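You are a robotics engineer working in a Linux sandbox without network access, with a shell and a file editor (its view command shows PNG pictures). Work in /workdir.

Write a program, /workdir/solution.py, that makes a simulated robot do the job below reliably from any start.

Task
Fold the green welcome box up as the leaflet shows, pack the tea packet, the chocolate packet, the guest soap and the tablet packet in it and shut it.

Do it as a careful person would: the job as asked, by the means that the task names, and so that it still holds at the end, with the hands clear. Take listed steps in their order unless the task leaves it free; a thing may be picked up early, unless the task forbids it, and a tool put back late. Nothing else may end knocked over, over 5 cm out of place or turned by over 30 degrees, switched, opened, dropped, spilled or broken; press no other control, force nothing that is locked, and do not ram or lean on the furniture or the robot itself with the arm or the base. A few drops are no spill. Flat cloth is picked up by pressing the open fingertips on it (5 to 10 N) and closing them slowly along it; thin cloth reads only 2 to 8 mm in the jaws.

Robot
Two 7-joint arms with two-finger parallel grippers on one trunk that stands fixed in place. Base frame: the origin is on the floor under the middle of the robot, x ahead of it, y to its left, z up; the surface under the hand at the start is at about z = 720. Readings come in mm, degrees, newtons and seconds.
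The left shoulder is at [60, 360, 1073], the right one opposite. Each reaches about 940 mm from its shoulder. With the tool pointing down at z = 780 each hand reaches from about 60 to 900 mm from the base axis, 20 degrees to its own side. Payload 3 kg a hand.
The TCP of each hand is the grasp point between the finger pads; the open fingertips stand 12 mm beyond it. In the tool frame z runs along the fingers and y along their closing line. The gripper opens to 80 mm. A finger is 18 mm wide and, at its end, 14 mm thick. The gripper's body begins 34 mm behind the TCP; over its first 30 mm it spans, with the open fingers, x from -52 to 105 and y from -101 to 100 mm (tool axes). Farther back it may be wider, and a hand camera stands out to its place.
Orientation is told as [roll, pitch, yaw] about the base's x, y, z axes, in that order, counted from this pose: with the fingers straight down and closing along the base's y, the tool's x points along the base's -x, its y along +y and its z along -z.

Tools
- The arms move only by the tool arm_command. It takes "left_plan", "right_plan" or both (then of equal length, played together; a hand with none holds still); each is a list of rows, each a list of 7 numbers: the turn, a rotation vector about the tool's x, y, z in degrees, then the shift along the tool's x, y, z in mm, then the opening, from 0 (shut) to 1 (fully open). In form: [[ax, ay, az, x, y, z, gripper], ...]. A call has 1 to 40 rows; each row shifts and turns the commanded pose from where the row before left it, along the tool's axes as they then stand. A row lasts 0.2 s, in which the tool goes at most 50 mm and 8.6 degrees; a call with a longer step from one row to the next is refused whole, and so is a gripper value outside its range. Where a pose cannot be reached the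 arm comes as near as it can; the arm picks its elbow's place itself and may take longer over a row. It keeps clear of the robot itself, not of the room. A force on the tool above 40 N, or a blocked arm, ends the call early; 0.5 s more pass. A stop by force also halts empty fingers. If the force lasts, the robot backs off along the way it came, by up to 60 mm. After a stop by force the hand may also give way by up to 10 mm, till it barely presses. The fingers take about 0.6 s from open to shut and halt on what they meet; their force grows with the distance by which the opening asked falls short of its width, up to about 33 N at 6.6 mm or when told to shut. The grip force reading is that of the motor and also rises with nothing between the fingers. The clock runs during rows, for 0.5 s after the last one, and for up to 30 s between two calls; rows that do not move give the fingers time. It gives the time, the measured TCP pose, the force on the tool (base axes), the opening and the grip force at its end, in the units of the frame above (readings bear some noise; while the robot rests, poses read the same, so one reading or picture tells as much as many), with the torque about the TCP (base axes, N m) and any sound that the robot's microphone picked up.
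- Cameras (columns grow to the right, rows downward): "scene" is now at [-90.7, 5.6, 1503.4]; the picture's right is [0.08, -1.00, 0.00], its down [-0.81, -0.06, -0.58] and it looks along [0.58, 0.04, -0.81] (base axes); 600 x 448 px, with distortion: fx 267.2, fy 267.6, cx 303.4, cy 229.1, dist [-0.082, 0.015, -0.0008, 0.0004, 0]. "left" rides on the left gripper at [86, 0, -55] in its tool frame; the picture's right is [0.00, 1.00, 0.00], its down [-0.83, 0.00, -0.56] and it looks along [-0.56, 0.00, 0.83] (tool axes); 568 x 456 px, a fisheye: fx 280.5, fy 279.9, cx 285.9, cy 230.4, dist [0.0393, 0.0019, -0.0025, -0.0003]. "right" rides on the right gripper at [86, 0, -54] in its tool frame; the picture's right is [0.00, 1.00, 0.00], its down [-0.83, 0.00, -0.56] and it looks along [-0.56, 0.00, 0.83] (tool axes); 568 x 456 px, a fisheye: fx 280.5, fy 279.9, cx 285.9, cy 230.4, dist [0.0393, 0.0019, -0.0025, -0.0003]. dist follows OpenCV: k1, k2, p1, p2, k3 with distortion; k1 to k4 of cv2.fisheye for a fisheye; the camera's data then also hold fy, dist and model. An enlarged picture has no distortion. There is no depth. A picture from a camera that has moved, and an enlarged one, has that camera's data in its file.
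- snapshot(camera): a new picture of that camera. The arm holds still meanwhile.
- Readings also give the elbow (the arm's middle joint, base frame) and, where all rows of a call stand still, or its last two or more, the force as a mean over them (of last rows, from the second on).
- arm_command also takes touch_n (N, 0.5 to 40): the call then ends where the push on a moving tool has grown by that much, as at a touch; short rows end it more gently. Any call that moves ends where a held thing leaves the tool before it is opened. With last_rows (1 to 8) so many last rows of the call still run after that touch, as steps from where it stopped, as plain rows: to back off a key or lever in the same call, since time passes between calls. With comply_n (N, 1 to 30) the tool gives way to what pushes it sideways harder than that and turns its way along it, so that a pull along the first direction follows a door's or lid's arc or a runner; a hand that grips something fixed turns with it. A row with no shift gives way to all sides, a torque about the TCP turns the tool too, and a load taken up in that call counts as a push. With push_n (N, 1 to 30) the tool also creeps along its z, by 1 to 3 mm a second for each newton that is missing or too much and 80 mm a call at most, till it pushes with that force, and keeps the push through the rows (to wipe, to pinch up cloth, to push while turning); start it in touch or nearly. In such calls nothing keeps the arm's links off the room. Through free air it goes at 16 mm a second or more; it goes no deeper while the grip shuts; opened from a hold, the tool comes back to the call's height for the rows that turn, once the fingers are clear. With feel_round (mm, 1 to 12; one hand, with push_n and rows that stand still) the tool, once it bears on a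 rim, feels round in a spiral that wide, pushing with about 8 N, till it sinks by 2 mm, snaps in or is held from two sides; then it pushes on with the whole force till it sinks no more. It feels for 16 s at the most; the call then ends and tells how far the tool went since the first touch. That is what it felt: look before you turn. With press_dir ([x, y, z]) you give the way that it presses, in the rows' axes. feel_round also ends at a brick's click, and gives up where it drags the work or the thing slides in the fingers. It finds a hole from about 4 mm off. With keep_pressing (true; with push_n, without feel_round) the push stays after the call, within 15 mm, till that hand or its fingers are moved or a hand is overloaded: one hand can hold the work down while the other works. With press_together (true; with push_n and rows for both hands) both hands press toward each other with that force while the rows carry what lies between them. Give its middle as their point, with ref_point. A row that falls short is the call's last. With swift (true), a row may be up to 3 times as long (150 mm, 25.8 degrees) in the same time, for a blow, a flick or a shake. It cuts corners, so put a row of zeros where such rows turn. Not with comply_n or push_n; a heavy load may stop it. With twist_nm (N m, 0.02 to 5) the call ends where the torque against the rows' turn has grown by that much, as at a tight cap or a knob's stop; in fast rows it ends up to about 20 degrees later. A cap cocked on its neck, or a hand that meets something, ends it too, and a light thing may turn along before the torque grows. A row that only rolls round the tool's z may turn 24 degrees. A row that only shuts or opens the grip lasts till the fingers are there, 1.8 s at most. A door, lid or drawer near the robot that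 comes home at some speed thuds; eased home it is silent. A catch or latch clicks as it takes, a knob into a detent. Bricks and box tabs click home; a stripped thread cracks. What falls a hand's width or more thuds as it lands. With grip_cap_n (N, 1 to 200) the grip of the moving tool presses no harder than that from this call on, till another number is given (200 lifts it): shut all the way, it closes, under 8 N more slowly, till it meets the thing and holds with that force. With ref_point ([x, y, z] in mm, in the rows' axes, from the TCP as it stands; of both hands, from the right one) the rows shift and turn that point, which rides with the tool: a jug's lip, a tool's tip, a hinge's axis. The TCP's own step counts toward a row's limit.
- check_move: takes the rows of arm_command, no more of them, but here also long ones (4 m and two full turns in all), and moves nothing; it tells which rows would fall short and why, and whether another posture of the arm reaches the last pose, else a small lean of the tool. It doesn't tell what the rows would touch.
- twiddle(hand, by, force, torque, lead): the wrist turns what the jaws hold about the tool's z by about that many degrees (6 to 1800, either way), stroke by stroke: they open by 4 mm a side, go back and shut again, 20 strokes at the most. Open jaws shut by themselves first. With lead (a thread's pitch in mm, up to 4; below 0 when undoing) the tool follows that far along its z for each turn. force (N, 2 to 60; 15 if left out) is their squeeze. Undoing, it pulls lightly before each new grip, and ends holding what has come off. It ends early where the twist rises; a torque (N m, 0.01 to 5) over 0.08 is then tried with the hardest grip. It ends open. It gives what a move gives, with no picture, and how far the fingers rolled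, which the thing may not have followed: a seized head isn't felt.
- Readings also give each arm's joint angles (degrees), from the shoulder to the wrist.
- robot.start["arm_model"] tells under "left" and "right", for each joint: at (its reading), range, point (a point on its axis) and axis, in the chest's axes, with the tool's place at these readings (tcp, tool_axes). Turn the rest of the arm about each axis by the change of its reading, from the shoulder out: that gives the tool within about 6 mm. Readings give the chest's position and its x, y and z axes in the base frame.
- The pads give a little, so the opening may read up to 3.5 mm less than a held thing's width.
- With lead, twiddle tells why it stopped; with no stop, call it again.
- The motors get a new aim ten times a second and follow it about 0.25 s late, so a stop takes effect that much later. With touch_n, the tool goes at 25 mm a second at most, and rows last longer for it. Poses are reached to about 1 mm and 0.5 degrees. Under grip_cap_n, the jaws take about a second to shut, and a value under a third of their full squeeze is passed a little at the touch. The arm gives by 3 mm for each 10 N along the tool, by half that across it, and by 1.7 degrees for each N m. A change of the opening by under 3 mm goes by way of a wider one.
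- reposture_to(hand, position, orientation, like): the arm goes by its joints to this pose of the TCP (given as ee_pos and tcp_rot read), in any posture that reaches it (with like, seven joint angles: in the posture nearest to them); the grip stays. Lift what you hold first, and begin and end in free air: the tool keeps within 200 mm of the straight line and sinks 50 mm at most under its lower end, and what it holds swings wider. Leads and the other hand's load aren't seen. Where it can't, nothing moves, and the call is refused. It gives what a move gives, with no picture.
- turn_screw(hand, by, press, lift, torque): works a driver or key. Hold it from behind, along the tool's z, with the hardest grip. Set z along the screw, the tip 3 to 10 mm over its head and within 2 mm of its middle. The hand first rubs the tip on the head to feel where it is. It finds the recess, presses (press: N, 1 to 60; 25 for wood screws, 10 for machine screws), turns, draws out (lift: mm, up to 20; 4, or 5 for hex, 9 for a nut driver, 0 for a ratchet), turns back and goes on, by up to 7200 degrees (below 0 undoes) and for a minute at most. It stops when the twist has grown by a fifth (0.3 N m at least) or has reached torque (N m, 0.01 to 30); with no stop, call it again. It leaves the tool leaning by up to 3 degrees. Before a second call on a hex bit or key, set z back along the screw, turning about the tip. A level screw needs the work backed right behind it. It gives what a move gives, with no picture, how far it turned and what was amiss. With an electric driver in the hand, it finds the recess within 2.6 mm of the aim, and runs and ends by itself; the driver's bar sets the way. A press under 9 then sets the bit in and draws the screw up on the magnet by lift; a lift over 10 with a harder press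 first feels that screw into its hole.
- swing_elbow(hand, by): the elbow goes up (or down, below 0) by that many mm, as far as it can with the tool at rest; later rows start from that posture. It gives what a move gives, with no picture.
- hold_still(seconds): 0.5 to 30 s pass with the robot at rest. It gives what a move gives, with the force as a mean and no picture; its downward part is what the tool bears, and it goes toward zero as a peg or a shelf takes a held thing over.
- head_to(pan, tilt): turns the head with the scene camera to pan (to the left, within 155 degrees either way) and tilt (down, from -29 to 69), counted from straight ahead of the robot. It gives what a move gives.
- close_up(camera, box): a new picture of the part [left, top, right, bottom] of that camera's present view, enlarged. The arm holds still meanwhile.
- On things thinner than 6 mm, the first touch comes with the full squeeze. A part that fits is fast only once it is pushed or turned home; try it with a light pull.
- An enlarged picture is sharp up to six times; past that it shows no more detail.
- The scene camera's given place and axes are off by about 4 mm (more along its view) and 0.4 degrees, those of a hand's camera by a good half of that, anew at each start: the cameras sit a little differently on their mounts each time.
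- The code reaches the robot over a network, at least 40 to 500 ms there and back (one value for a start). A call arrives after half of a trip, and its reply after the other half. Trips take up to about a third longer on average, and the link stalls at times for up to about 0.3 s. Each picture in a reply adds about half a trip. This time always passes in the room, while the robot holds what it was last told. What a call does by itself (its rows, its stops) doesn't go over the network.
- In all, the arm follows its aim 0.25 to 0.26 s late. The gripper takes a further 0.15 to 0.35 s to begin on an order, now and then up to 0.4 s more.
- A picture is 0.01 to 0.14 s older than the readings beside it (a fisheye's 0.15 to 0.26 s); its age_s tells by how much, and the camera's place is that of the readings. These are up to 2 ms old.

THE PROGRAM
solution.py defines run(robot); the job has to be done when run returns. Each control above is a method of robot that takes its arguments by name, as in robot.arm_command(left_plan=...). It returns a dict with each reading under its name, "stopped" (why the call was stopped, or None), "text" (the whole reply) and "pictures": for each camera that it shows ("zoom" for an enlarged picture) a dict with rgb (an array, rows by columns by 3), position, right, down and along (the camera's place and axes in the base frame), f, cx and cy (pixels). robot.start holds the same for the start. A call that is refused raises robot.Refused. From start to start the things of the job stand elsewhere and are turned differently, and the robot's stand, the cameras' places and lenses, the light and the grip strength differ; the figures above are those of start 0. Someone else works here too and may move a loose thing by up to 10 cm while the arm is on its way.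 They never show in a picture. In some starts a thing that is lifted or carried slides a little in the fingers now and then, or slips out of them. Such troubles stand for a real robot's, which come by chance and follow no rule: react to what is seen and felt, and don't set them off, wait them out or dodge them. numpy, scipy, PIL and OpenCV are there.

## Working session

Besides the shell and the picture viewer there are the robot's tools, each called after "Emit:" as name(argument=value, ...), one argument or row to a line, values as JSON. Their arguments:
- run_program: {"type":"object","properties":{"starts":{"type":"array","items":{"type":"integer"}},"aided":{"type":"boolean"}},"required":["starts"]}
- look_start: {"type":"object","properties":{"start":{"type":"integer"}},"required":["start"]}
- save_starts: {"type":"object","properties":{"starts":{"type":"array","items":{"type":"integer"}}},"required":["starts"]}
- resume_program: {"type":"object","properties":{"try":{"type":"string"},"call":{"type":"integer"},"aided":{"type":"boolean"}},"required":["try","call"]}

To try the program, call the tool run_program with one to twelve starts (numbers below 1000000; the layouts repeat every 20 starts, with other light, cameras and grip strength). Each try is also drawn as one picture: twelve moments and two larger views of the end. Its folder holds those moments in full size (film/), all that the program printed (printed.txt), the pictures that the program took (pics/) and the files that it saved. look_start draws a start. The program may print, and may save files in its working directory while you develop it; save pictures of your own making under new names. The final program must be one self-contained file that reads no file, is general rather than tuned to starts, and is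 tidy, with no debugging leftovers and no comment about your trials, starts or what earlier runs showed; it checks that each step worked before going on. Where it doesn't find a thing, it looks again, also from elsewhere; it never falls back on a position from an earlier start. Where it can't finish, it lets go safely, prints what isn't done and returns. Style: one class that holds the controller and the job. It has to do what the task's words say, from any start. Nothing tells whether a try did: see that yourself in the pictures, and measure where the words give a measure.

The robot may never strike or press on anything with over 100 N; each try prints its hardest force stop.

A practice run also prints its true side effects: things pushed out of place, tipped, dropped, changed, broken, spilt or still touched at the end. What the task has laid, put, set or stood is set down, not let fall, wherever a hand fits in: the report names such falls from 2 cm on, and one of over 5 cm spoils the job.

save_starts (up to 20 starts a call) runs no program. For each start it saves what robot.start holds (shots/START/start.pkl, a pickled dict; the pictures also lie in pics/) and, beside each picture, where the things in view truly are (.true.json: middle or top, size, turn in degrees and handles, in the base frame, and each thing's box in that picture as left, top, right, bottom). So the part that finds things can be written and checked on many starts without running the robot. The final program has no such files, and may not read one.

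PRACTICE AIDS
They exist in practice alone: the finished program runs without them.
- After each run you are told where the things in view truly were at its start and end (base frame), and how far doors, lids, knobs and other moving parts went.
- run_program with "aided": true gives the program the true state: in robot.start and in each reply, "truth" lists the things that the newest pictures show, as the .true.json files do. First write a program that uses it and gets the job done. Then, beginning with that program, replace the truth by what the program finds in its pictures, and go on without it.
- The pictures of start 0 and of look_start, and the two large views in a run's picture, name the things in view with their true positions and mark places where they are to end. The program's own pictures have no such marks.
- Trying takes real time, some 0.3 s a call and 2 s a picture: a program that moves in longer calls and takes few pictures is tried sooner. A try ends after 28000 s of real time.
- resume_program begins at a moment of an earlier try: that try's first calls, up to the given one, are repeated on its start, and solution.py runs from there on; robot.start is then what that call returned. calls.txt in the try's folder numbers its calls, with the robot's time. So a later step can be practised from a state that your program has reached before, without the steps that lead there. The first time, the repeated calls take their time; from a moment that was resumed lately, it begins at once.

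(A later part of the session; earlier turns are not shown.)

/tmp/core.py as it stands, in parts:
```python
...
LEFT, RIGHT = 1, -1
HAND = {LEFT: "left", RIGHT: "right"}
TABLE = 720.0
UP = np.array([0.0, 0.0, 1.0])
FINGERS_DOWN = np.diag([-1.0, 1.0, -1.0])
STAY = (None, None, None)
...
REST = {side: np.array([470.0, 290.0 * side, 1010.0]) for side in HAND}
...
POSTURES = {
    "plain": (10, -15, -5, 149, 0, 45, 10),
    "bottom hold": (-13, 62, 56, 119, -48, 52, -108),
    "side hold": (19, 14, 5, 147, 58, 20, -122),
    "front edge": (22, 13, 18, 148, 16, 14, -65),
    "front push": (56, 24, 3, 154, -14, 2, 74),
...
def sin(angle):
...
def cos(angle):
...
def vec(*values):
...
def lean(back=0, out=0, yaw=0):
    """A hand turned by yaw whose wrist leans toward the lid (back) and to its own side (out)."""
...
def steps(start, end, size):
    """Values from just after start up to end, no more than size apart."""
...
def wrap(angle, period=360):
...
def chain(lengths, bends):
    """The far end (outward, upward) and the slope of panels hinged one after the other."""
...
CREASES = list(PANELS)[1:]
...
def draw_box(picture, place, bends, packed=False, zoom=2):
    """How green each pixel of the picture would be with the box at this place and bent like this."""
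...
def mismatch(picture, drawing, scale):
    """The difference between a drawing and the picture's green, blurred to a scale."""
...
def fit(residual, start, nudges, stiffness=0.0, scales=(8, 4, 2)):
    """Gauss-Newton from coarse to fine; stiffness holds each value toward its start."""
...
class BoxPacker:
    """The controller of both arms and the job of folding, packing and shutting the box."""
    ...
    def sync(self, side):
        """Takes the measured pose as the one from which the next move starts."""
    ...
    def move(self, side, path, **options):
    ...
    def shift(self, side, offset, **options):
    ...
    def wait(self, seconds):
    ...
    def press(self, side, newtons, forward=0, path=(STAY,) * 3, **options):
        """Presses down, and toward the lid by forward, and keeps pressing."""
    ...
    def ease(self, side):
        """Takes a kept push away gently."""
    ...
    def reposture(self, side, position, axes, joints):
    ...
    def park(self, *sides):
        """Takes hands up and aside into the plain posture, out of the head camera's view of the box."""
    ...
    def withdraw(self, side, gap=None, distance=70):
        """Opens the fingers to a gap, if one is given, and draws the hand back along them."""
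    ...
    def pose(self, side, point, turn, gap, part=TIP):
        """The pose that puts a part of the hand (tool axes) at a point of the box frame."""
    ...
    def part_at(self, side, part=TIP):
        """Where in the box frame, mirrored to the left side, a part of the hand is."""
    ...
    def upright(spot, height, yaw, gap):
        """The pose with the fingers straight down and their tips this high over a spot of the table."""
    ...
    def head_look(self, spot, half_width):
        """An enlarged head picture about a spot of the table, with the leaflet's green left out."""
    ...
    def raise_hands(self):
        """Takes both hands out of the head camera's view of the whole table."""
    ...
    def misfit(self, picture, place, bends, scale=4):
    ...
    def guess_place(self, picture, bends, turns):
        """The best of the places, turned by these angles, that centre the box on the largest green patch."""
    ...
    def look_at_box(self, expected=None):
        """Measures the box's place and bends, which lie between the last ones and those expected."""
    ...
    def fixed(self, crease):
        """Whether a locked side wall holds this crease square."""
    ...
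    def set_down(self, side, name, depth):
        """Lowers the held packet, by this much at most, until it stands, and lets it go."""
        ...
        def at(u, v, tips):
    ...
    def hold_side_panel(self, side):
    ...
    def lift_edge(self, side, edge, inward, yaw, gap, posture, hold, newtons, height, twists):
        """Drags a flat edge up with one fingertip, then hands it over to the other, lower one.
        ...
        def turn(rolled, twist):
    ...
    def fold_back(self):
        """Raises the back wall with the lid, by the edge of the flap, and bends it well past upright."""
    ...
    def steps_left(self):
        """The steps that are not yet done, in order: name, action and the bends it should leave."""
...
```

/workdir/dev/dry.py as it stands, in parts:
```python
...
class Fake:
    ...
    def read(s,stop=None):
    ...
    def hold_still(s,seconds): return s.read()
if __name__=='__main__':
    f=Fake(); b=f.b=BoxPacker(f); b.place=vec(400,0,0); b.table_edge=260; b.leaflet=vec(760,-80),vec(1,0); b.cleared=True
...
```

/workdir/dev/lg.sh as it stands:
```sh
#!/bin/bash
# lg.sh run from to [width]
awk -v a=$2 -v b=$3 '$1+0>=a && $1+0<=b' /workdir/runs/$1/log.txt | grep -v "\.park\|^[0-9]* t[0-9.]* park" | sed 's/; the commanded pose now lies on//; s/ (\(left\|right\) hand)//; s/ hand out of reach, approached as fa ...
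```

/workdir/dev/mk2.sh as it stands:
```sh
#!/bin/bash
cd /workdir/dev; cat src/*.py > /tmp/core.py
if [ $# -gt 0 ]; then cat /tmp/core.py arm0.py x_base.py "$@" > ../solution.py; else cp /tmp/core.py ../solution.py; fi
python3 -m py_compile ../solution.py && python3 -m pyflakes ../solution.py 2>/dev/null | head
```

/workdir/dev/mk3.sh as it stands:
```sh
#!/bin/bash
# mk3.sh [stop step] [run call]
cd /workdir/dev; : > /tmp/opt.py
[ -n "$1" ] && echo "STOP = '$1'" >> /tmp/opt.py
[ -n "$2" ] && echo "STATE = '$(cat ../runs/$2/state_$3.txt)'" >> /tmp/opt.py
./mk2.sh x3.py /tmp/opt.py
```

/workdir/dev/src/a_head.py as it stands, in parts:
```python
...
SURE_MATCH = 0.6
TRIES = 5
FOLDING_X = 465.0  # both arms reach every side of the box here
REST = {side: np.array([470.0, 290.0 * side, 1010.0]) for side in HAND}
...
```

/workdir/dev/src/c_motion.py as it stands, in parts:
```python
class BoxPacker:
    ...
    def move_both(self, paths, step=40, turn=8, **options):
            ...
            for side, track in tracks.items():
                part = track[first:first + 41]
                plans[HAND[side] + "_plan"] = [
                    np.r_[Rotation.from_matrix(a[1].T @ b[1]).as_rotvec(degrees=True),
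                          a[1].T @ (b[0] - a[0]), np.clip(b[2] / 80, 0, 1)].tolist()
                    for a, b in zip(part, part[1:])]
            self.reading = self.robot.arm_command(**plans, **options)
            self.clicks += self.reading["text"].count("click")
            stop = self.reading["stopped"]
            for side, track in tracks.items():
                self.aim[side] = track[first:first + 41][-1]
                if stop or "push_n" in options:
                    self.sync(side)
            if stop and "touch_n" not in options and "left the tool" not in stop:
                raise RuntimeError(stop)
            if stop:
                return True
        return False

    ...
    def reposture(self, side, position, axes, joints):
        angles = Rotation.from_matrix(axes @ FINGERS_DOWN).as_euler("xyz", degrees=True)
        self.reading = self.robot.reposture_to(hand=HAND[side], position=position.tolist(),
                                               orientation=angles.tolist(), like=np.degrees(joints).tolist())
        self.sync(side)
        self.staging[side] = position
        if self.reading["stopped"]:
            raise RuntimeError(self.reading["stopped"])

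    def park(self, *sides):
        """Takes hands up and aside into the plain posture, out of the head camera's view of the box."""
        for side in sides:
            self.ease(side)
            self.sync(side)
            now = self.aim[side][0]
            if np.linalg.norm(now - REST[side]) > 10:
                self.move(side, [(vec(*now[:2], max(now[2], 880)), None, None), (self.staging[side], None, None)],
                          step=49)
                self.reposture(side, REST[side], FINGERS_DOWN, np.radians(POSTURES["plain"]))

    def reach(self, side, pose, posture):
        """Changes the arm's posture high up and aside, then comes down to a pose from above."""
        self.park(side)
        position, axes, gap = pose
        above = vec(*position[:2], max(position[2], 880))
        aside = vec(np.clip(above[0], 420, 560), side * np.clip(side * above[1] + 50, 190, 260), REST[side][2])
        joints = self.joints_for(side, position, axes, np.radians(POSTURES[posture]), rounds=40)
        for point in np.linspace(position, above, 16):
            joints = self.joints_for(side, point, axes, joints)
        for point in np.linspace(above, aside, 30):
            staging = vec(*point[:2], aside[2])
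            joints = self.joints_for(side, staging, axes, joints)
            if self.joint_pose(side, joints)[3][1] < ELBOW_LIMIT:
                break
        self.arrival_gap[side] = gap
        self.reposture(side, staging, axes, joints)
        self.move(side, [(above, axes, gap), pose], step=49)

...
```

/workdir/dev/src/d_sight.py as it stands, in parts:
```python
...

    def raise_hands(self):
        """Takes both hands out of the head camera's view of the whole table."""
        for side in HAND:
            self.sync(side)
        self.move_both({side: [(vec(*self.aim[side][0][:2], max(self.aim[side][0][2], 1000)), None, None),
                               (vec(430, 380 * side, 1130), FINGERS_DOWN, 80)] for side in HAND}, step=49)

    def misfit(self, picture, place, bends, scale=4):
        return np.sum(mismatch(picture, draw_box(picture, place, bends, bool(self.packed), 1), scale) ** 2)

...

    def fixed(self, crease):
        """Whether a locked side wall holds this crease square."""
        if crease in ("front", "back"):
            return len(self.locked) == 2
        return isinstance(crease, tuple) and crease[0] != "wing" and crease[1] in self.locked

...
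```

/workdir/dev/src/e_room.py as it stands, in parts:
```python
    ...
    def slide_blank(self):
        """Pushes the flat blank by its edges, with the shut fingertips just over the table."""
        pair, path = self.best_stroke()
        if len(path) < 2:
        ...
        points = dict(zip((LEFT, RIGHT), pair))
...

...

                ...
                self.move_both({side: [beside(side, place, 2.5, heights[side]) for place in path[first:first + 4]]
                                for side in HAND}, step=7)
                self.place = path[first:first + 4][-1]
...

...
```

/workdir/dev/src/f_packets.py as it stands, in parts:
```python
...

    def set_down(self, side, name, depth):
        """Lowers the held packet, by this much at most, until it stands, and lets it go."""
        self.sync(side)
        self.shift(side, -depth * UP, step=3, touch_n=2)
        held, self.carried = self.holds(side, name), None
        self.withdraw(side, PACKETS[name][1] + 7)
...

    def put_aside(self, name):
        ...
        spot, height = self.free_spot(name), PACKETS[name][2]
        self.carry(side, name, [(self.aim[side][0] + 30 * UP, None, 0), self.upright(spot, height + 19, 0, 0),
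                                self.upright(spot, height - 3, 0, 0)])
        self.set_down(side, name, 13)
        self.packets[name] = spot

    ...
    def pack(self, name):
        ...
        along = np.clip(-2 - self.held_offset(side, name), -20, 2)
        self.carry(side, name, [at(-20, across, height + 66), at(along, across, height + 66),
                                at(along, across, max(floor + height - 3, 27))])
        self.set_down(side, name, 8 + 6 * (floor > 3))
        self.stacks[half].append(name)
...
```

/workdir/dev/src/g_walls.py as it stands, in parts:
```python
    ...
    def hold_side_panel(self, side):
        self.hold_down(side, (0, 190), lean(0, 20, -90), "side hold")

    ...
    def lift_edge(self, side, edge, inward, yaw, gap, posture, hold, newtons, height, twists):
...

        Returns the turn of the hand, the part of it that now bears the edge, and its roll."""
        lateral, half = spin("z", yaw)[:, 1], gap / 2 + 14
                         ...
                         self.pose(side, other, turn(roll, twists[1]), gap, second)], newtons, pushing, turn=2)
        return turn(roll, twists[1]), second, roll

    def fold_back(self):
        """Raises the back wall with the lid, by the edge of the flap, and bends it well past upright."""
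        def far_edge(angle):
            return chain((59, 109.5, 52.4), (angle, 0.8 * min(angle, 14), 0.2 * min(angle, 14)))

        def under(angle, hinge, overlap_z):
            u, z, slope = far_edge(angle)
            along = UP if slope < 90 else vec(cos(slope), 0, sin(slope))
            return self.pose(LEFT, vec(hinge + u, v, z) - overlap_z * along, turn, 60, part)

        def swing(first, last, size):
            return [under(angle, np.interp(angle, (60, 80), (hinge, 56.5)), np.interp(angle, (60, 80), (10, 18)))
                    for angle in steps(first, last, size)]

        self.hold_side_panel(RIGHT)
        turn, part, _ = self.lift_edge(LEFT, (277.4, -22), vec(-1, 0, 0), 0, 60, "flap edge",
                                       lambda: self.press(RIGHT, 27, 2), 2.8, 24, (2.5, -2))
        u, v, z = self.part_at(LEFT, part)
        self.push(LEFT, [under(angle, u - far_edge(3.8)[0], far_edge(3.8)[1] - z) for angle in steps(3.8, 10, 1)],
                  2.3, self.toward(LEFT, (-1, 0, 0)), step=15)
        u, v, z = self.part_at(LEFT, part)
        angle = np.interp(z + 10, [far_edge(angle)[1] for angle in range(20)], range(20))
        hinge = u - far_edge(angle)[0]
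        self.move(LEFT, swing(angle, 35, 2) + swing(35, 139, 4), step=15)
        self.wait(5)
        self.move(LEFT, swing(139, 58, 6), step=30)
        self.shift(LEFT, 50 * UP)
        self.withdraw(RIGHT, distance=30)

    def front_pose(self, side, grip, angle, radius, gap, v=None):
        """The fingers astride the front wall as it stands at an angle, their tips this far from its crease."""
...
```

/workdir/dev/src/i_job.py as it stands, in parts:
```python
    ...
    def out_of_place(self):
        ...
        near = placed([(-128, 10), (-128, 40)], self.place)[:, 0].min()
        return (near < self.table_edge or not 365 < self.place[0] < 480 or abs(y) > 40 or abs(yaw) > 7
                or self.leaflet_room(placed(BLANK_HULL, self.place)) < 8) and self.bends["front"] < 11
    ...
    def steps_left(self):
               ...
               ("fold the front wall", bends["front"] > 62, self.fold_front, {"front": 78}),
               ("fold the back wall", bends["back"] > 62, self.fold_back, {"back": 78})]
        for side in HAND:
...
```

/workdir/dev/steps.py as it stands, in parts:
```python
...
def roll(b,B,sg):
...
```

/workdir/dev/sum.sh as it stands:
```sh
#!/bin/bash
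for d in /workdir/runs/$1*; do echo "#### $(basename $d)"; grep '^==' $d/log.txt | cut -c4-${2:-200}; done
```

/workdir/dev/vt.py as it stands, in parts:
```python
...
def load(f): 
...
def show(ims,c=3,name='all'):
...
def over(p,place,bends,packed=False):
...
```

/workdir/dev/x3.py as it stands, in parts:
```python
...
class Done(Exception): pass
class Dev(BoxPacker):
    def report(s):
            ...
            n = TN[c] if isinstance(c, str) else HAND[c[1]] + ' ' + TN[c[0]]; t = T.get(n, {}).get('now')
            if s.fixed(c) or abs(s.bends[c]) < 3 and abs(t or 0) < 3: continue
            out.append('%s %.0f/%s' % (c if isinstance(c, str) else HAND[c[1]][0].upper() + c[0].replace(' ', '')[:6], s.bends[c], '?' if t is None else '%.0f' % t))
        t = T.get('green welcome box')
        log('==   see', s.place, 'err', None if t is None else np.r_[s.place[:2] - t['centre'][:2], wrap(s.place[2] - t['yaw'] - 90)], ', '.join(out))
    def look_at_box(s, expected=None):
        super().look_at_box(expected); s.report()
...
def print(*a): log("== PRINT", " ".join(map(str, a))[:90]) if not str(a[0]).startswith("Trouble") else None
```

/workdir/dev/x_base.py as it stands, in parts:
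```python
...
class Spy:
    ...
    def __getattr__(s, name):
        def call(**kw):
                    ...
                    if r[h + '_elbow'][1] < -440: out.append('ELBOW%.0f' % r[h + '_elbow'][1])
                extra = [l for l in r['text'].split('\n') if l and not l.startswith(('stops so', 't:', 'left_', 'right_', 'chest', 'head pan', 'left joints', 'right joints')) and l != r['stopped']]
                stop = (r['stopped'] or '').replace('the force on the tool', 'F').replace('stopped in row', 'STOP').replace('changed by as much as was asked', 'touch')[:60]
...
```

```bash
cd /workdir/dev; python3 - <<'E'
def sub(f,*pairs):
    s=open(f).read()
    for a,b in zip(pairs[::2],pairs[1::2]):
        assert a in s,(f,a); s=s.replace(a,b)
    open(f,'w').write(s)
open('ed.py','w').write('''def sub(f,*pairs):
    f='/workdir/dev/src/'+f+'.py' if '.' not in f else f
    s=open(f).read()
    for a,b in zip(pairs[::2],pairs[1::2]):
        assert a in s,(f,a); s=s.replace(a,b)
    open(f,'w').write(s)
def between(f,a,b,new):
    f='/workdir/dev/src/'+f+'.py'; s=open(f).read(); i=s.index(a); j=s.index(b,i) if b else len(s)
    open(f,'w').write(s[:i]+new+s[j:])
''')
from ed import *
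sub('c_motion','''            stop = self.reading["stopped"]
''','''            stop = self.reading["stopped"]
            if "out of reach" in self.reading["text"]:
                raise RuntimeError("the arm cannot get there")
''')
between('d_sight','    def raise_hands','    def misfit','''    def raise_hands(self):
        """Takes both hands out of the head camera's view of the whole table."""
        for side in HAND:
            self.park(side, rest=vec(430, 350 * side, 1130))

''')
between('c_motion','    def park','    def reach','''    def park(self, *sides, rest=None):
        """Takes hands up and aside into the plain posture, out of the head camera's view of the box."""
        for side in sides:
            self.ease(side)
            self.sync(side)
            now, goal = self.aim[side][0], REST[side] if rest is None else rest
            if np.linalg.norm(now - goal) > 10:
                if now[2] < REST[side][2] - 10:
                    self.move(side, [(vec(*now[:2], max(now[2], 880)), None, None), (self.staging[side], None, None)],
                              step=49)
                self.reposture(side, goal, FINGERS_DOWN, np.radians(POSTURES["plain"]))
                self.staging[side] = REST[side]

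''')
sub('c_motion','        self.staging[side] = position\n','','        self.arrival_gap[side] = gap\n','        self.arrival_gap[side], self.staging[side] = gap, staging\n')
sub('e_room','for side in HAND}, step=7)','for side in HAND}, step=3.5)')
sub('i_job','365 < self.place[0]','350 < self.place[0]')
sub('f_packets','''self.upright(spot, height + 19, 0, 0),
                                self.upright(spot, height - 3, 0, 0)])
        self.set_down(side, name, 13)''','''self.upright(spot, height + 19, 0, 0)])
        self.set_down(side, name, height - 11)''',
'''at(along, across, height + 66),
                                at(along, across, max(floor + height - 3, 27))])
        self.set_down(side, name, 8 + 6 * (floor > 3))''','''at(along, across, height + 66), STAY])
        self.set_down(side, name, floor + height - 11)''',
'''    def set_down(self, side, name, depth):
        """Lowers the held packet, by this much at most, until it stands, and lets it go."""
        self.sync(side)
        self.shift(side, -depth * UP, step=3, touch_n=2)
''','''    def set_down(self, side, name, tips):
        """Lowers the held packet until it stands, with the fingertips about this high, and lets it go."""
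        self.sync(side)
        self.shift(side, (TABLE + 12 + tips - 4 - self.aim[side][0][2]) * UP, step=4, touch_n=2.5)
''')
sub('g_walls','''        Returns the turn of the hand, the part of it that now bears the edge, and its roll."""''','''        Returns the hand's turn for a roll and a twist, the part that now bears the edge, and the roll."""''',
'return turn(roll, twists[1]), second, roll','return turn, second, roll',
'''            return self.pose(LEFT, vec(hinge + u, v, z) - overlap_z * along, turn, 60, part)''',
'''            hand = turn(np.interp(angle, (35, 60), (roll, -3)), np.interp(angle, (20, 35, 70, 90), (-2, -5, -5, -2)))
            return self.pose(LEFT, vec(hinge + u, v, z) - overlap_z * along, hand, 60, part)''',
'turn, part, _ = self.lift_edge','turn, part, roll = self.lift_edge','''
                                       lambda: self.press(RIGHT, 27, 2)''','''
                                          lambda: self.press(RIGHT, 27, 2)''',
'lean(0, 20, -90), "side hold"','lean(0, 25, -90), "side hold"')
E
python3 dry.py | head -4; ./mk3.sh '' 083_start25 140
```

```text
    staging right [ 426.  -20. 1010.] [ -39.   43.   88.  117.  -25.   78. -117.]
lift the front edge -378 {'wr': 230, 'el': -433, 'm1': (14, 4), 'm-1': (26, 4), 'err': 0, 'fast': 9, 'rows': 109}
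fold the front wall -299 {'wr': 261, 'el': -368, 'm1': (0, 1), 'm-1': (13, 4), 'err': 59, 'fast': 31, 'rows': 84}
fold the back wall -299 {'wr': 313, 'el': -368, 'm1': (25, 4), 'm-1': (13, 4), 'err': 0, 'fast': 12, 'rows': 133}
```

Emit:
resume_program(
  try="083_start25",
  call=140,
  aided=true,
)

```text
start 25: the program ran to its end; ended at 518 s after 78 calls; force stops 1, the hardest at 40 N; side effects: none; picture: runs/084_start25/film.png
truly, at the start (base frame, mm): green welcome box middle [442.0, 71.0, 721.0], turned -75.0 degrees; tea packet middle [597.0, 321.0, 731.0], turned -56.0 degrees; green welcome box inside top [446.0, 72.0, 723.0], turned -75.0 degrees; chocolate packet middle [723.0, 310.0, 728.0], turned 63.0 degrees; guest soap middle [610.0, -280.0, 729.0], turned 101.0 degrees; tablet packet middle [581.0, -175.0, 729.0], turned 103.0 degrees; welcome box leaflet middle [859.0, -75.0, 853.0], turned -101.0 degrees; green welcome box left back ear middle [493.0, 208.0, 721.0], turned to 0.0 degrees (shut 90.0, open 0.0); green welcome box left wall top middle [400.0, 226.0, 721.0], turned to 0.0 degrees (shut 90.0, open 0.0); green welcome box left outer wall middle [409.0, 194.0, 721.0], turned to -0.0 degrees (shut 90.0, open 0.0); green welcome box left inner wall middle [392.0, 257.0, 721.0], turned to 0.0 degrees (shut 90.0, open 0.0); green welcome box left lid wing middle [579.0, 220.0, 721.0], turned to 0.0 degrees (shut 90.0, open 0.0); green welcome box right lid wing middle [636.0, 10.0, 721.0], turned to 0.0 degrees (shut 90.0, open 0.0); green welcome box right inner wall middle [492.0, -116.0, 721.0], turned to 0.0 degrees (shut 90.0, open 0.0); green welcome box back wall middle [525.0, 93.0, 721.0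], turned to -0.0 degrees (shut 90.0, open 0.0); green welcome box right back ear middle [555.0, -23.0, 721.0], turned to 0.0 degrees (shut 90.0, open 0.0)
truly, at the end (base frame, mm): green welcome box middle [408.0, 2.0, 722.0], turned -89.0 degrees; tea packet middle [592.0, 333.0, 731.0], turned -20.0 degrees; green welcome box inside top [412.0, 2.0, 723.0], turned -89.0 degrees; chocolate packet middle [723.0, 310.0, 728.0], turned 63.0 degrees; guest soap middle [593.0, -335.0, 729.0], turned 1.0 degrees; tablet packet middle [506.0, -335.0, 729.0], turned 0.0 degrees; green welcome box left lid wing middle [559.0, 112.0, 784.0], turned to 0.2 degrees (shut 90.0, open 0.0); green welcome box right lid wing middle [561.0, -106.0, 784.0], turned to 0.7 degrees (shut 90.0, open 0.0); green welcome box left inner wall middle [406.0, 195.0, 722.0], turned to -0.0 degrees (shut 90.0, open 0.0); green welcome box right inner wall middle [410.0, -192.0, 721.0], turned to 0.3 degrees (shut 90.0, open 0.0); green welcome box left wall top middle [407.0, 162.0, 722.0], turned to -0.1 degrees (shut 90.0, open 0.0); green welcome box left back ear middle [489.0, 122.0, 735.0], turned to 0.2 degrees (shut 90.0, open 0.0); green welcome box right wall top middle [410.0, -159.0, 722.0], turned to -0.2 degrees (shut 90.0, open 0.0); green welcome box right back ear middle [491.0, -118.0, 735.0], turned to 0.8 degrees (shut 90.0, open 0.0); green welcome box left outer wall middle [407.0, 130.0, 722.0], turned to 0.3 degrees (shut 90.0, open 0.0); green welcome box left front ear middle [343.0, 121.0, 749.0], turned to 0.0 degrees (shut 90.0, open 0.0)
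truly, parts that move: green welcome box left back ear turns from 90 (shut) to 0 (open) degrees: 0 at the start, 0 to 0.3 on the way, 0.2 at the end; green welcome box left wall top turns from 90 (shut) to 0 (open) degrees: 0 at the start, -0.1 to 0 on the way, -0.1 at the end; green welcome box left outer wall turns from 90 (shut) to 0 (open) degrees: -0 at the start, -0.5 to 0.3 on the way, 0.3 at the end; green welcome box left inner wall turns from 90 (shut) to 0 (open) degrees: 0 at the start, 0 to 0 on the way, -0 at the end; green welcome box left lid wing turns from 90 (shut) to 0 (open) degrees: 0 at the start, 0 to 0.2 on the way, 0.2 at the end; green welcome box right lid wing turns from 90 (shut) to 0 (open) degrees: 0 at the start, 0 to 0.8 on the way, 0.7 at the end; green welcome box right inner wall turns from 90 (shut) to 0 (open) degrees: 0 at the start, 0 to 0.9 on the way, 0.3 at the end; green welcome box back wall turns from 90 (shut) to 0 (open) degrees: -0 at the start, -1.2 to 69.7 on the way, 27.6 at the end
```

```bash
cd /workdir/dev; cat > sm.sh <<'E'
#!/bin/bash
/workdir/dev/sum.sh $1 300 | grep -v "packets\|head error" | sed 's/ real [0-9]* clicks 0//; s/ real [0-9]*//; s/\[ */[/g; s/  */ /g; s/RuntimeError: //; s/the force on the tool passed its limit/F/; s/(the readings.*//; s/^STEP //; s/ call / #/' | awk '/ #[0-9]/{printf "%s |",$0; next} {print}' | cut -c1-${2:-230}
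E
chmod +x sm.sh; sed -i "s/abs(s.bends\[c\]) < 3 and abs(t or 0) < 3/abs(s.bends[c]) < 8 and abs(t or 0) < 5 or abs(s.bends[c] - s.told.get(c, 0)) < 4 and abs((t or s.bends[c]) - s.bends[c]) < 6/; s/^            out.append('%s %.0f/            s.told[c] = s.bends[c]; out.append('%s %.0f/; s/^class Dev(BoxPacker):/class Dev(BoxPacker):\n    told = {}/" x3.py; ./sm.sh 084
```

```text
#### 084_start25
 see [408.6 -0.5 0.1] err [1.6 0.5 0.1] front 72/?, Lbackea -4/0, Ltop 4/-0, Rbackea -5/1
fold the back wall #1 t0 | see [409. 0.4 0.4] err [2. 0.4 0.4] front 72/?, lid 7/?, Lbackea -4/0, Ltop 4/-0, Rbackea -4/1, Router -3/-1
fold the back wall #28 t407 | TROUBLE the arm cannot get there
 see [408.7 1.5 0.5] err [1.7 1.5 0.5] front 72/?, back 22/?, lid 13/?, Lbackea -7/0, Ltop 5/-0, Rbackea -5/1
fold the back wall #53 t462 | TROUBLE the arm cannot get there
 see [409.5 2.1 0.6] err [1.5 0.1 -0.4] front 72/?, back 24/?, lid 15/?, Lbackea -8/0, Ltop 4/-0, Rbackea -6/1
PRINT Not done: fold the back wall, fold the left ears, fold the right ears, raise the left wall
END t518
```

```bash
cd /workdir/dev; ./lg.sh 084_start25 5 50 210
```

```text
5 hold_down r[0.7 -182.4 7.2] F[0 0 1] g79.8 STOP 5: F touch hardest press of base, trunk or arm so far: 45 N frwa:74 B(407,-1,0)
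6 reposture l[560.1 190.1 1010 ] F[0 0 0] g0.0 J[42 0 -24 128 1 50 20] hardest press of base, trunk or arm so far: 45 N frwa:74 B(407,-1,0)
7 reach l[292.9 -22.6 28.8] F[0 1 1] g60.2 J[40 60 -13 73 17 47 25] hardest press of base, trunk or arm so far: 45 N B(407,-1,0)
8 touch_table l[292.5 -21.8 6.4] F[1 0 -1] g60.2 hardest press of base, trunk or arm so far: 45 N B(407,-1,0)
9 touch_table l[292.5 -21.9 4.9] F[0 0 0] g60.2 hardest press of base, trunk or arm so far: 45 N B(407,-1,0)
10 touch_table l[292.6 -22.4 1.4] F[0 0 -1] g60.2 STOP 7: F touch hardest press of base, trunk or arm so far: 45 N B(407,-1,0)
11 press r[0.8 -182 6.7] F[-6 -5 25] g79.4 hardest press of base, trunk or arm so far: 45 N B(407,-1,0)
12 lift_edge l[289.5 -22.4 2.3] F[0 1 0] g60.2 hardest press of base, trunk or arm so far: 45 N B(408,-1,0)
13 lift_edge l[287.1 -21.1 2.6] F[3 1 0] g60.2 hardest press of base, trunk or arm so far: 45 N B(407,-1,0)
14 lift_edge l[284.8 -20.5 13.8] F[1 0 0] g60.2 hardest press of base, trunk or arm so far: 45 N B(407,-1,0)
15 lift_edge l[285.6 -20 13.8] F[4 0 1] g60.1 hardest press of base, trunk or arm so far: 45 N B(406,-1,0)
16 t373.3 fold_back l[282.2 -20.1 51.3] F[2 1 0] g60.2 hardest press of base, trunk or arm so far: 45 N li:5 B(407,-1,0)
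17 t382.1 fold_back l[-77.9 -16.9 140 ] F[-1 0 0] g60.3 hardest press of base, trunk or arm so far: 45 N frwa:74 B(407,-1,0)
18 t383.6 fold_back l[-104.7 -17 106.5] F[-1 0 0] g60.3 hardest press of base, trunk or arm so far: 45 N frwa:74 B(407,-1,0)
19 wait hardest press of base, trunk or arm so far: 45 N frwa:74 B(407,-1,0)
20 t393.0 fold_back l[155.4 -19.1 190.9] F[1 0 -1] g60.3 hardest press of base, trunk or arm so far: 45 N frwa:74 li:6 B(407,-1,0)
21 t394.2 fold_back l[154.9 -20.2 240.9] F[0 0 0] g60.3 hardest press of base, trunk or arm so far: 45 N frwa:74 li:6 B(407,-1,0)
22 ease r[1.1 -180.7 6.9] F[-1 0 3] g79.4 hardest press of base, trunk or arm so far: 45 N frwa:74 li:6 B(407,0,0)
23 withdraw r[0.8 -193.6 32.8] F[0 0 0] g79.4 hardest press of base, trunk or arm so far: 45 N frwa:74 li:6 B(407,0,0)
28 close_up scene look_at_box.look_at_box
29 reposture r[419.9 -236.2 1009.9] F[0 0 0] g79.4 J[7 -26 3 157 35 50 -103] hardest press of base, trunk or arm so far: 45 N B(407,0,0)
30 reach r[-0.5 -180.8 28.4] F[0 -1 -1] g79.4 J[18 21 9 148 89 19 -152] hardest press of base, trunk or arm so far: 45 N frwa:74 li:6 B(407,0,0)
31 hold_down r[0.2 -182.1 11.2] F[0 0 0] g79.4 hardest press of base, trunk or arm so far: 45 N frwa:74 li:6 B(407,0,0)
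32 hold_down r[-0.7 -183 7.2] F[0 0 1] g79.4 STOP 6: F touch hardest press of base, trunk or arm so far: 45 N frwa:74 li:6 B(407,0,0)
33 reposture l[560 189.9 1009.9] F[0 1 -1] g60.3 J[38 0 -20 128 2 50 20] hardest press of base, trunk or arm so far: 45 N frwa:74 li:6 B(407,0,0)
34 reach l[292.4 -19.9 27.2] F[-1 0 0] g60.3 J[40 60 -14 74 17 46 25] hardest press of base, trunk or arm so far: 45 N li:6 B(408,0,0)
35 touch_table l[292.6 -20.5 6 ] F[-1 0 0] g60.3 hardest press of base, trunk or arm so far: 45 N li:6 B(408,0,0)
36 touch_table l[292.8 -21.3 5 ] F[0 0 0] g60.3 hardest press of base, trunk or arm so far: 45 N li:6 B(408,0,0)
37 touch_table l[293 -21.7 1.6] F[0 0 1] g60.3 STOP 8: F touch hardest press of base, trunk or arm so far: 45 N li:6 B(408,0,0)
38 press r[-0.5 -182.2 6.6] F[-5 -4 26] g79.4 hardest press of base, trunk or arm so far: 45 N li:6 B(408,0,0)
39 lift_edge l[290.5 -22.4 1.9] F[0 0 -1] g60.3 hardest press of base, trunk or arm so far: 45 N li:6 B(408,0,0)
40 lift_edge l[286.7 -22 2.5] F[3 0 1] g60.3 hardest press of base, trunk or arm so far: 45 N li:6 B(408,0,0)
41 lift_edge l[284 -20.2 13.2] F[1 2 -1] g60.7 hardest press of base, trunk or arm so far: 45 N li:11 B(407,0,0)
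42 lift_edge l[283.4 -21.8 13.7] F[2 -1 0] g60.7 hardest press of base, trunk or arm so far: 45 N li:10 B(407,0,0)
43 t439.4 fold_back l[277.5 -21 51.9] F[2 0 0] g60.4 hardest press of base, trunk or arm so far: 45 N li:14 B(407,0,1)
44 t445.6 fold_back l[65.6 -19.7 201 ] F[1 0 0] g60.4 left: row 27 (row 27: the arm would meet the other arm; short by 15.0 mm and 1.0 degrees) hardest press of base, trunk or arm so far: 45 N bawa:68 li:31 tuf
45 withdraw l[65.8 -19.6 201 ] F[1 -1 2] g60.4 hardest press of base, trunk or arm so far: 45 N bawa:68 li:31 tufl:4 B(407,0,1)
46 withdraw l[65.1 -16.2 269.6] F[-1 1 -1] g60.4 hardest press of base, trunk or arm so far: 45 N bawa:24 frwa:74 li:11 B(407,0,1)
47 reposture l[469.5 290.3 1010.2] F[0 0 0] g60.4 J[12 -18 -2 148 -1 50 10] hardest press of base, trunk or arm so far: 45 N bawa:24 frwa:74 li:11 B(407,0,1)
48 ease r[-0.1 -181.3 6.8] F[-1 -2 5] g79.5 hardest press of base, trunk or arm so far: 45 N bawa:24 frwa:74 li:11 B(407,0,0)
49 withdraw r[-0.1 -181.3 6.8] F[-1 -2 4] g79.5 hardest press of base, trunk or arm so far: 45 N bawa:24 frwa:74 li:11 B(407,0,0)
50 withdraw r[0.3 -209.4 69.5] F[0 1 0] g79.6 hardest press of base, trunk or arm so far: 45 N bawa:24 frwa:74 li:11 B(407,0,0)
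```

```bash
cd /workdir/dev; python3 - <<'E'
from ed import *
between('g_walls','    def fold_back','    def front_pose','''    def fold_back(self):
        """Raises the back wall with the lid, by the edge of the flap, and bends it well past upright."""
        def far_edge(angle):
            return chain((59, 109.5, 52.4), (angle, min(angle, 12 + angle / 7), 0.2 * min(angle, 14)))

        def behind(angle):
            u, z, slope = far_edge(angle)
            along = UP if slope < 90 else vec(cos(slope), 0, sin(slope))
            edge = vec(u + np.interp(angle, (3, 8, 60, 80), (hinge, hinge - 1.5, hinge - 1.5, 56.5)),
                       v + np.interp(angle, (30, 60), (0, 60)), z)
            hand = turn(np.interp(angle, (35, 60), (roll, -3)), np.interp(angle, (20, 35, 70, 90), (-2, -5, -5, -2)))
            return self.pose(LEFT, edge - np.interp(angle, (3, 8, 50, 70), (10, 14, 14, 20)) * along, hand, 60, part)

        def swing(first, last, size):
            return [behind(angle) for angle in steps(first, last, size)]

        self.hold_side_panel(RIGHT)
        turn, part, roll = self.lift_edge(LEFT, (277.4, -22), vec(-1, 0, 0), 0, 60, "flap edge",
                                          lambda: self.press(RIGHT, 27, 2), 2.8, 24, (2.5, -2))
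        u, v, _ = self.part_at(LEFT, part)
        hinge = u - far_edge(3.4)[0]
        self.move(LEFT, swing(3.4, 12, 1) + swing(12, 35, 2), step=15)
        self.move(LEFT, swing(35, 139, 4), step=15)
        self.wait(5)
        self.move(LEFT, swing(139, 58, 6), step=30)
        self.shift(LEFT, 50 * UP)
        self.withdraw(RIGHT, distance=30)

''')
sub('x_base.py',"'stops so', ","'stops so', 'hardest press', ")
E
./mk3.sh '' 083_start25 140
```

```text
(no output)
```

Emit:
resume_program(
  try="083_start25",
  call=140,
  aided=true,
)

```text
start 25: the program ran to its end; ended at 671 s after 120 calls; force stops 0; side effects: none; picture: runs/085_start25/film.png
truly, at the start (base frame, mm): green welcome box middle [442.0, 71.0, 721.0], turned -75.0 degrees; tea packet middle [597.0, 321.0, 731.0], turned -56.0 degrees; green welcome box inside top [446.0, 72.0, 723.0], turned -75.0 degrees; chocolate packet middle [723.0, 310.0, 728.0], turned 63.0 degrees; guest soap middle [610.0, -280.0, 729.0], turned 101.0 degrees; tablet packet middle [581.0, -175.0, 729.0], turned 103.0 degrees; welcome box leaflet middle [859.0, -75.0, 853.0], turned -101.0 degrees; green welcome box left back ear middle [493.0, 208.0, 721.0], turned to 0.0 degrees (shut 90.0, open 0.0); green welcome box left wall top middle [400.0, 226.0, 721.0], turned to 0.0 degrees (shut 90.0, open 0.0); green welcome box left outer wall middle [409.0, 194.0, 721.0], turned to -0.0 degrees (shut 90.0, open 0.0); green welcome box left inner wall middle [392.0, 257.0, 721.0], turned to 0.0 degrees (shut 90.0, open 0.0); green welcome box left lid wing middle [579.0, 220.0, 721.0], turned to 0.0 degrees (shut 90.0, open 0.0); green welcome box right lid wing middle [636.0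, 10.0, 721.0], turned to 0.0 degrees (shut 90.0, open 0.0); green welcome box right inner wall middle [492.0, -116.0, 721.0], turned to 0.0 degrees (shut 90.0, open 0.0); green welcome box back wall middle [525.0, 93.0, 721.0], turned to -0.0 degrees (shut 90.0, open 0.0); green welcome box right back ear middle [555.0, -23.0, 721.0], turned to 0.0 degrees (shut 90.0, open 0.0)
truly, at the end (base frame, mm): green welcome box middle [407.0, 2.0, 722.0], turned -89.0 degrees; tea packet middle [592.0, 333.0, 731.0], turned -20.0 degrees; green welcome box inside top [411.0, 2.0, 723.0], turned -89.0 degrees; chocolate packet middle [723.0, 310.0, 728.0], turned 63.0 degrees; guest soap middle [593.0, -335.0, 729.0], turned 1.0 degrees; tablet packet middle [506.0, -335.0, 729.0], turned 0.0 degrees; green welcome box left lid wing middle [459.0, 112.0, 835.0], turned to -0.8 degrees (shut 90.0, open 0.0); green welcome box right lid wing middle [465.0, -105.0, 835.0], turned to -0.8 degrees (shut 90.0, open 0.0); green welcome box tuck flap middle [441.0, 3.0, 911.0], turned to 16.1 degrees (shut 90.0, open 0.0); green welcome box left back ear middle [465.0, 123.0, 749.0], turned to -1.2 degrees (shut 90.0, open 0.0); green welcome box right inner wall middle [412.0, -191.0, 721.0], turned to 0.4 degrees (shut 90.0, open 0.0); green welcome box left inner wall middle [402.0, 195.0, 722.0], turned to -0.0 degrees (shut 90.0, open 0.0); green welcome box right back ear middle [471.0, -116.0, 749.0], turned to -1.2 degrees (shut 90.0, open 0.0); green welcome box right wall top middle [411.0, -159.0, 722.0], turned to -0.4 degrees (shut 90.0, open 0.0); green welcome box left wall top middle [403.0, 163.0, 722.0], turned to 0.0 degrees (shut 90.0, open 0.0); green welcome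 box right front ear middle [349.0, -119.0, 749.0], turned to -1.1 degrees (shut 90.0, open 0.0)
truly, parts that move: green welcome box left back ear turns from 90 (shut) to 0 (open) degrees: 0 at the start, -1.3 to 0.2 on the way, -1.2 at the end; green welcome box left wall top turns from 90 (shut) to 0 (open) degrees: 0 at the start, 0 to 0 on the way, 0 at the end; green welcome box left outer wall turns from 90 (shut) to 0 (open) degrees: -0 at the start, -0 to 0.3 on the way, 0.1 at the end; green welcome box left inner wall turns from 90 (shut) to 0 (open) degrees: 0 at the start, 0 to 0 on the way, -0 at the end; green welcome box left lid wing turns from 90 (shut) to 0 (open) degrees: 0 at the start, -0.8 to 0.2 on the way, -0.8 at the end; green welcome box right lid wing turns from 90 (shut) to 0 (open) degrees: 0 at the start, -0.8 to 0.8 on the way, -0.8 at the end; green welcome box right inner wall turns from 90 (shut) to 0 (open) degrees: 0 at the start, 0 to 2.7 on the way, 0.4 at the end; green welcome box back wall turns from 90 (shut) to 0 (open) degrees: -0 at the start, -0 to 82.5 on the way, 82.2 at the end
```

```bash
cd /workdir/dev; ./sm.sh 085
```

```text
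#### 085_start25
 see [408.6 -0.1 0. ] err [1.6 0.9 0. ] front 73/?
fold the back wall #1 t0 | see [404.4 1.3 1.2] err [-0.6 1.3 0.2] front 61/?, flap -30/2, Lwing -13/0, Rwing -9/0
fold the front wall #28 t415 | see [406. -0.1 1.5] err [1. -0.1 0.5] front 79/?, back -8/?, lid 14/?, flap -41/2, Rwing -16/0
fold the back wall #47 t470 | see [406.3 1.8 1.6] err [1.3 0.8 -0.4] flap -47/13, Lwing -16/-1, Rwing -12/-1
fold the back wall #74 t542 | see [408.3 2.1 1.8] err [2.3 1.1 -0.2] front 61/?, back -13/?, lid 9/?, flap -47/16, Lwing -14/-1, Rwing -11/-1
fold the front wall #101 t616 | see [408.1 2.5 1.5] err [1.1 0.5 0.5] front 80/?, flap -47/16, Lwing -13/-1, Rwing -11/-1
PRINT Not done: fold the back wall, fold the left ears, fold the right ears, raise the left wall
END t670
```

```bash
cd /workdir/dev; cat > t23.py <<'E'
from vt import *
# t23.py run picture-no... : replays look_at_box offline
TN = {'front': 'front wall', 'back': 'back wall', 'lid': 'lid', 'flap': 'tuck flap', 'front ear': 'front ear', 'back ear': 'back ear', 'wing': 'lid wing', 'outer': 'outer wall', 'top': 'wall top', 'inner': 'inner wall'}
import zlib,base64
def replay(run,k,expected=None,bends=None):
    p=load(glob.glob(f'/workdir/runs/{run}*/p{k:03d}_scene.pkl')[0]); b=BoxPacker.__new__(BoxPacker)
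    st=pickle.loads(zlib.decompress(base64.b64decode(open(sorted(glob.glob(f'/workdir/runs/{run}*/state_*.txt'))[0]).read()))); b.__dict__.update(st)
    b.place=p['place']; b.bends=dict(p['bends'],); b.bends.update(bends or {}); b.packed=p['packed']; b.locked=p['locked']; b.head_error=p['error']; b.cleared=True
    b.park=lambda *a,**k:None; b.close_up=lambda *a:dict(p,counts=np.ones_like(p['green']))
    if expected is None: n,_,expected=b.steps_left()[0]
    t=time.time(); b.look_at_box(expected); q=b.head_look(b.place[:2],105)
    T={t['name'].replace('green welcome box ',''):t for t in p['truth'] or []}; out=[]
    for c in CREASES:
        n=TN[c] if isinstance(c,str) else HAND[c[1]]+' '+TN[c[0]]; t_=T.get(n,{}).get('now')
        if not b.fixed(c) and (abs(b.bends[c])>6 or abs(t_ or 0)>5): out.append('%s %.0f/%s'%(c if isinstance(c,str) else HAND[c[1]][0].upper()+c[0].replace(' ','')[:6],b.bends[c],'?' if t_ is None else round(t_)))
    t_=T.get('green welcome box'); print(run,k,t_ and np.r_[b.place[:2]-t_['centre'][:2],wrap(b.place[2]-t_['yaw']-90)],', '.join(out),'mis %.0f'%b.misfit(q,b.place,b.bends),'%.1fs'%(time.time()-t))
    return b,q
if __name__=='__main__':
    ims=[]
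    for a in sys.argv[1:]:
        run,k=a.split(':'); b,q=replay(run,int(k)); g=np.uint8(np.dstack([q['green']*255,q['green']*q['counts']*255,draw_box(q,b.place,b.bends,bool(b.packed),1)]))
        ims+=[over(q,b.place,b.bends,bool(b.packed)),g]
    show(ims,2 if len(ims)<6 else 4 if len(ims)>6 else 2)
E
python3 t23.py 085:28
```

```text
085 28 [-0.6  1.3  0.2] front 61/?, back -6/?, flap -30/2, Lwing -13/0, Rwing -9/0 mis 7690 4.5s
```

View /workdir/all.png

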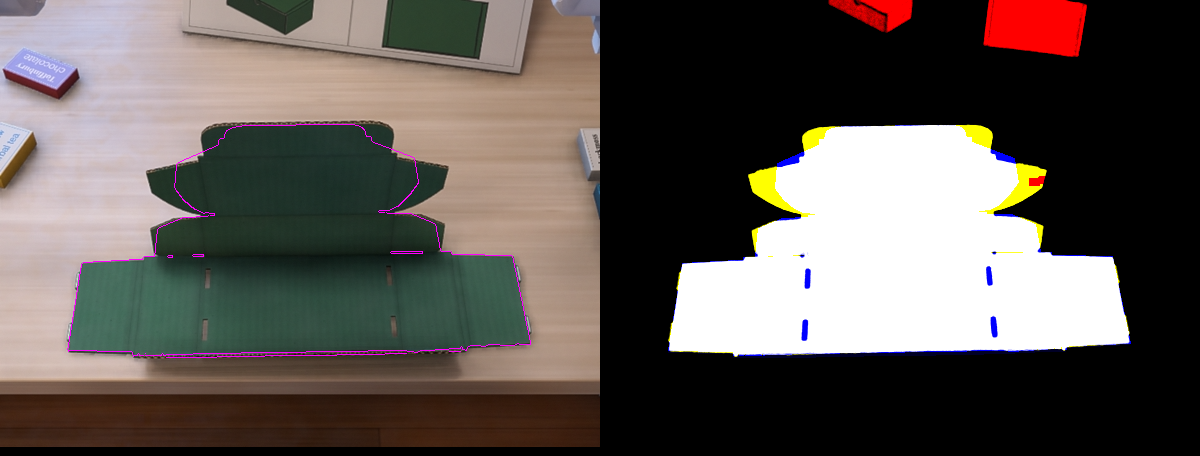

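```bash
cd /workdir/dev; python3 - <<'E'
from ed import *
between('d_sight','    def look_at_box','    def fixed','''    def fit_box(self, picture, bends, moved):
        """The place and the bends, near the given ones, that best explain the picture."""
        place = self.guess_place(picture, bends, range(-60, 61, 10))
        for name in moved:
            bends = min(({**bends, name: angle} for angle in (bends[name], *range(0, 131, 10))),
                        key=lambda bends: self.misfit(picture, place, bends))
        names = [name for name in CREASES if not self.fixed(name)]

        def split(values):
            return values[:3], {**bends, **dict(zip(names, np.maximum(values[3:], -4)))}

        def residual(values, scale):
            return mismatch(picture, draw_box(picture, *split(values), bool(self.packed)), scale)

        return split(fit(residual, np.r_[place, [bends[name] for name in names]],
                         [1, 1, 0.3] + [1.5] * len(names), [0, 0, 0] + [0.8] * len(names)))

    def look_at_box(self, expected=None):
        """Measures the box's place and bends, both for a step that has worked and for one that has not."""
        self.park(LEFT, RIGHT)
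        expected = expected or {}
        guesses = [(self.bends, ())] + [({**self.bends, **expected}, moved) for moved in ((), expected) if expected]
        for _ in range(3):
            picture, before = self.head_look(self.place[:2] + (90, 0), 105), self.place
            self.place, self.bends = min((self.fit_box(picture, *guess) for guess in guesses),
                                         key=lambda found: self.misfit(picture, *found, 2))
            if np.linalg.norm(self.place[:2] - before[:2]) < 25:
                break
        self.place[2] = wrap(self.place[2])

''')
sub('i_job','{"back": 78})','{"back": 78, "lid": 15})','> 62','> STANDING','> 60','> STANDING')
sub('a_head','TRIES = 5','TRIES = 5\nSTANDING = 55  # the least bend of a wall that counts as folded up')
E
python3 t23.py 085:28 084:53 083_start25:109; ./lg.sh 085_start25 14 21
```

```text
085 28 [0.5 1.1 0.3] front 60/?, back 84/?, lid 15/? mis 681 9.4s
084 53 [2.  1.1 0.6] front 72/?, back 20/?, lid 17/? mis 779 8.5s
083_start25 109 [0.6 0.4 0.4] front 16/? mis 453 4.6s
14 lift_edge l[285.3 -20.3 13.9] F[2 1 0] g60.8 li:3 B(407,-1,0)
15 lift_edge l[285.3 -21.4 14.5] F[3 -1 0] g60.9 li:3 B(407,-1,0)
16 t378.6 fold_back l[212.8 -14.7 162.1] F[3 -3 2] g60.9 frwa:74 li:14 riinwa:3 riouwa:-6 tufl:5 B(405,0,1,t1)
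17 t387.5 fold_back l[-78.3 40.6 128.9] F[1 1 0] g60.4 frwa:74 li:13 tufl:2 B(403,0,1)
18 t389.9 fold_back l[-117.6 40.9 58.4] F[2 1 2] g60.4 frwa:56 li:35 ribaea:-4 tufl:4 B(403,0,1)
19 wait frwa:56 li:34 ribaea:-6 tufl:4 B(403,0,1)
20 t399.4 fold_back l[129.2 35.9 192.1] F[-1 0 0] g60.4 bawa:82 li:18 B(404,0,1)
21 t401.4 fold_back l[129.5 34.3 241.6] F[1 -1 1] g60.4 bawa:82 li:18 B(404,0,1)
```

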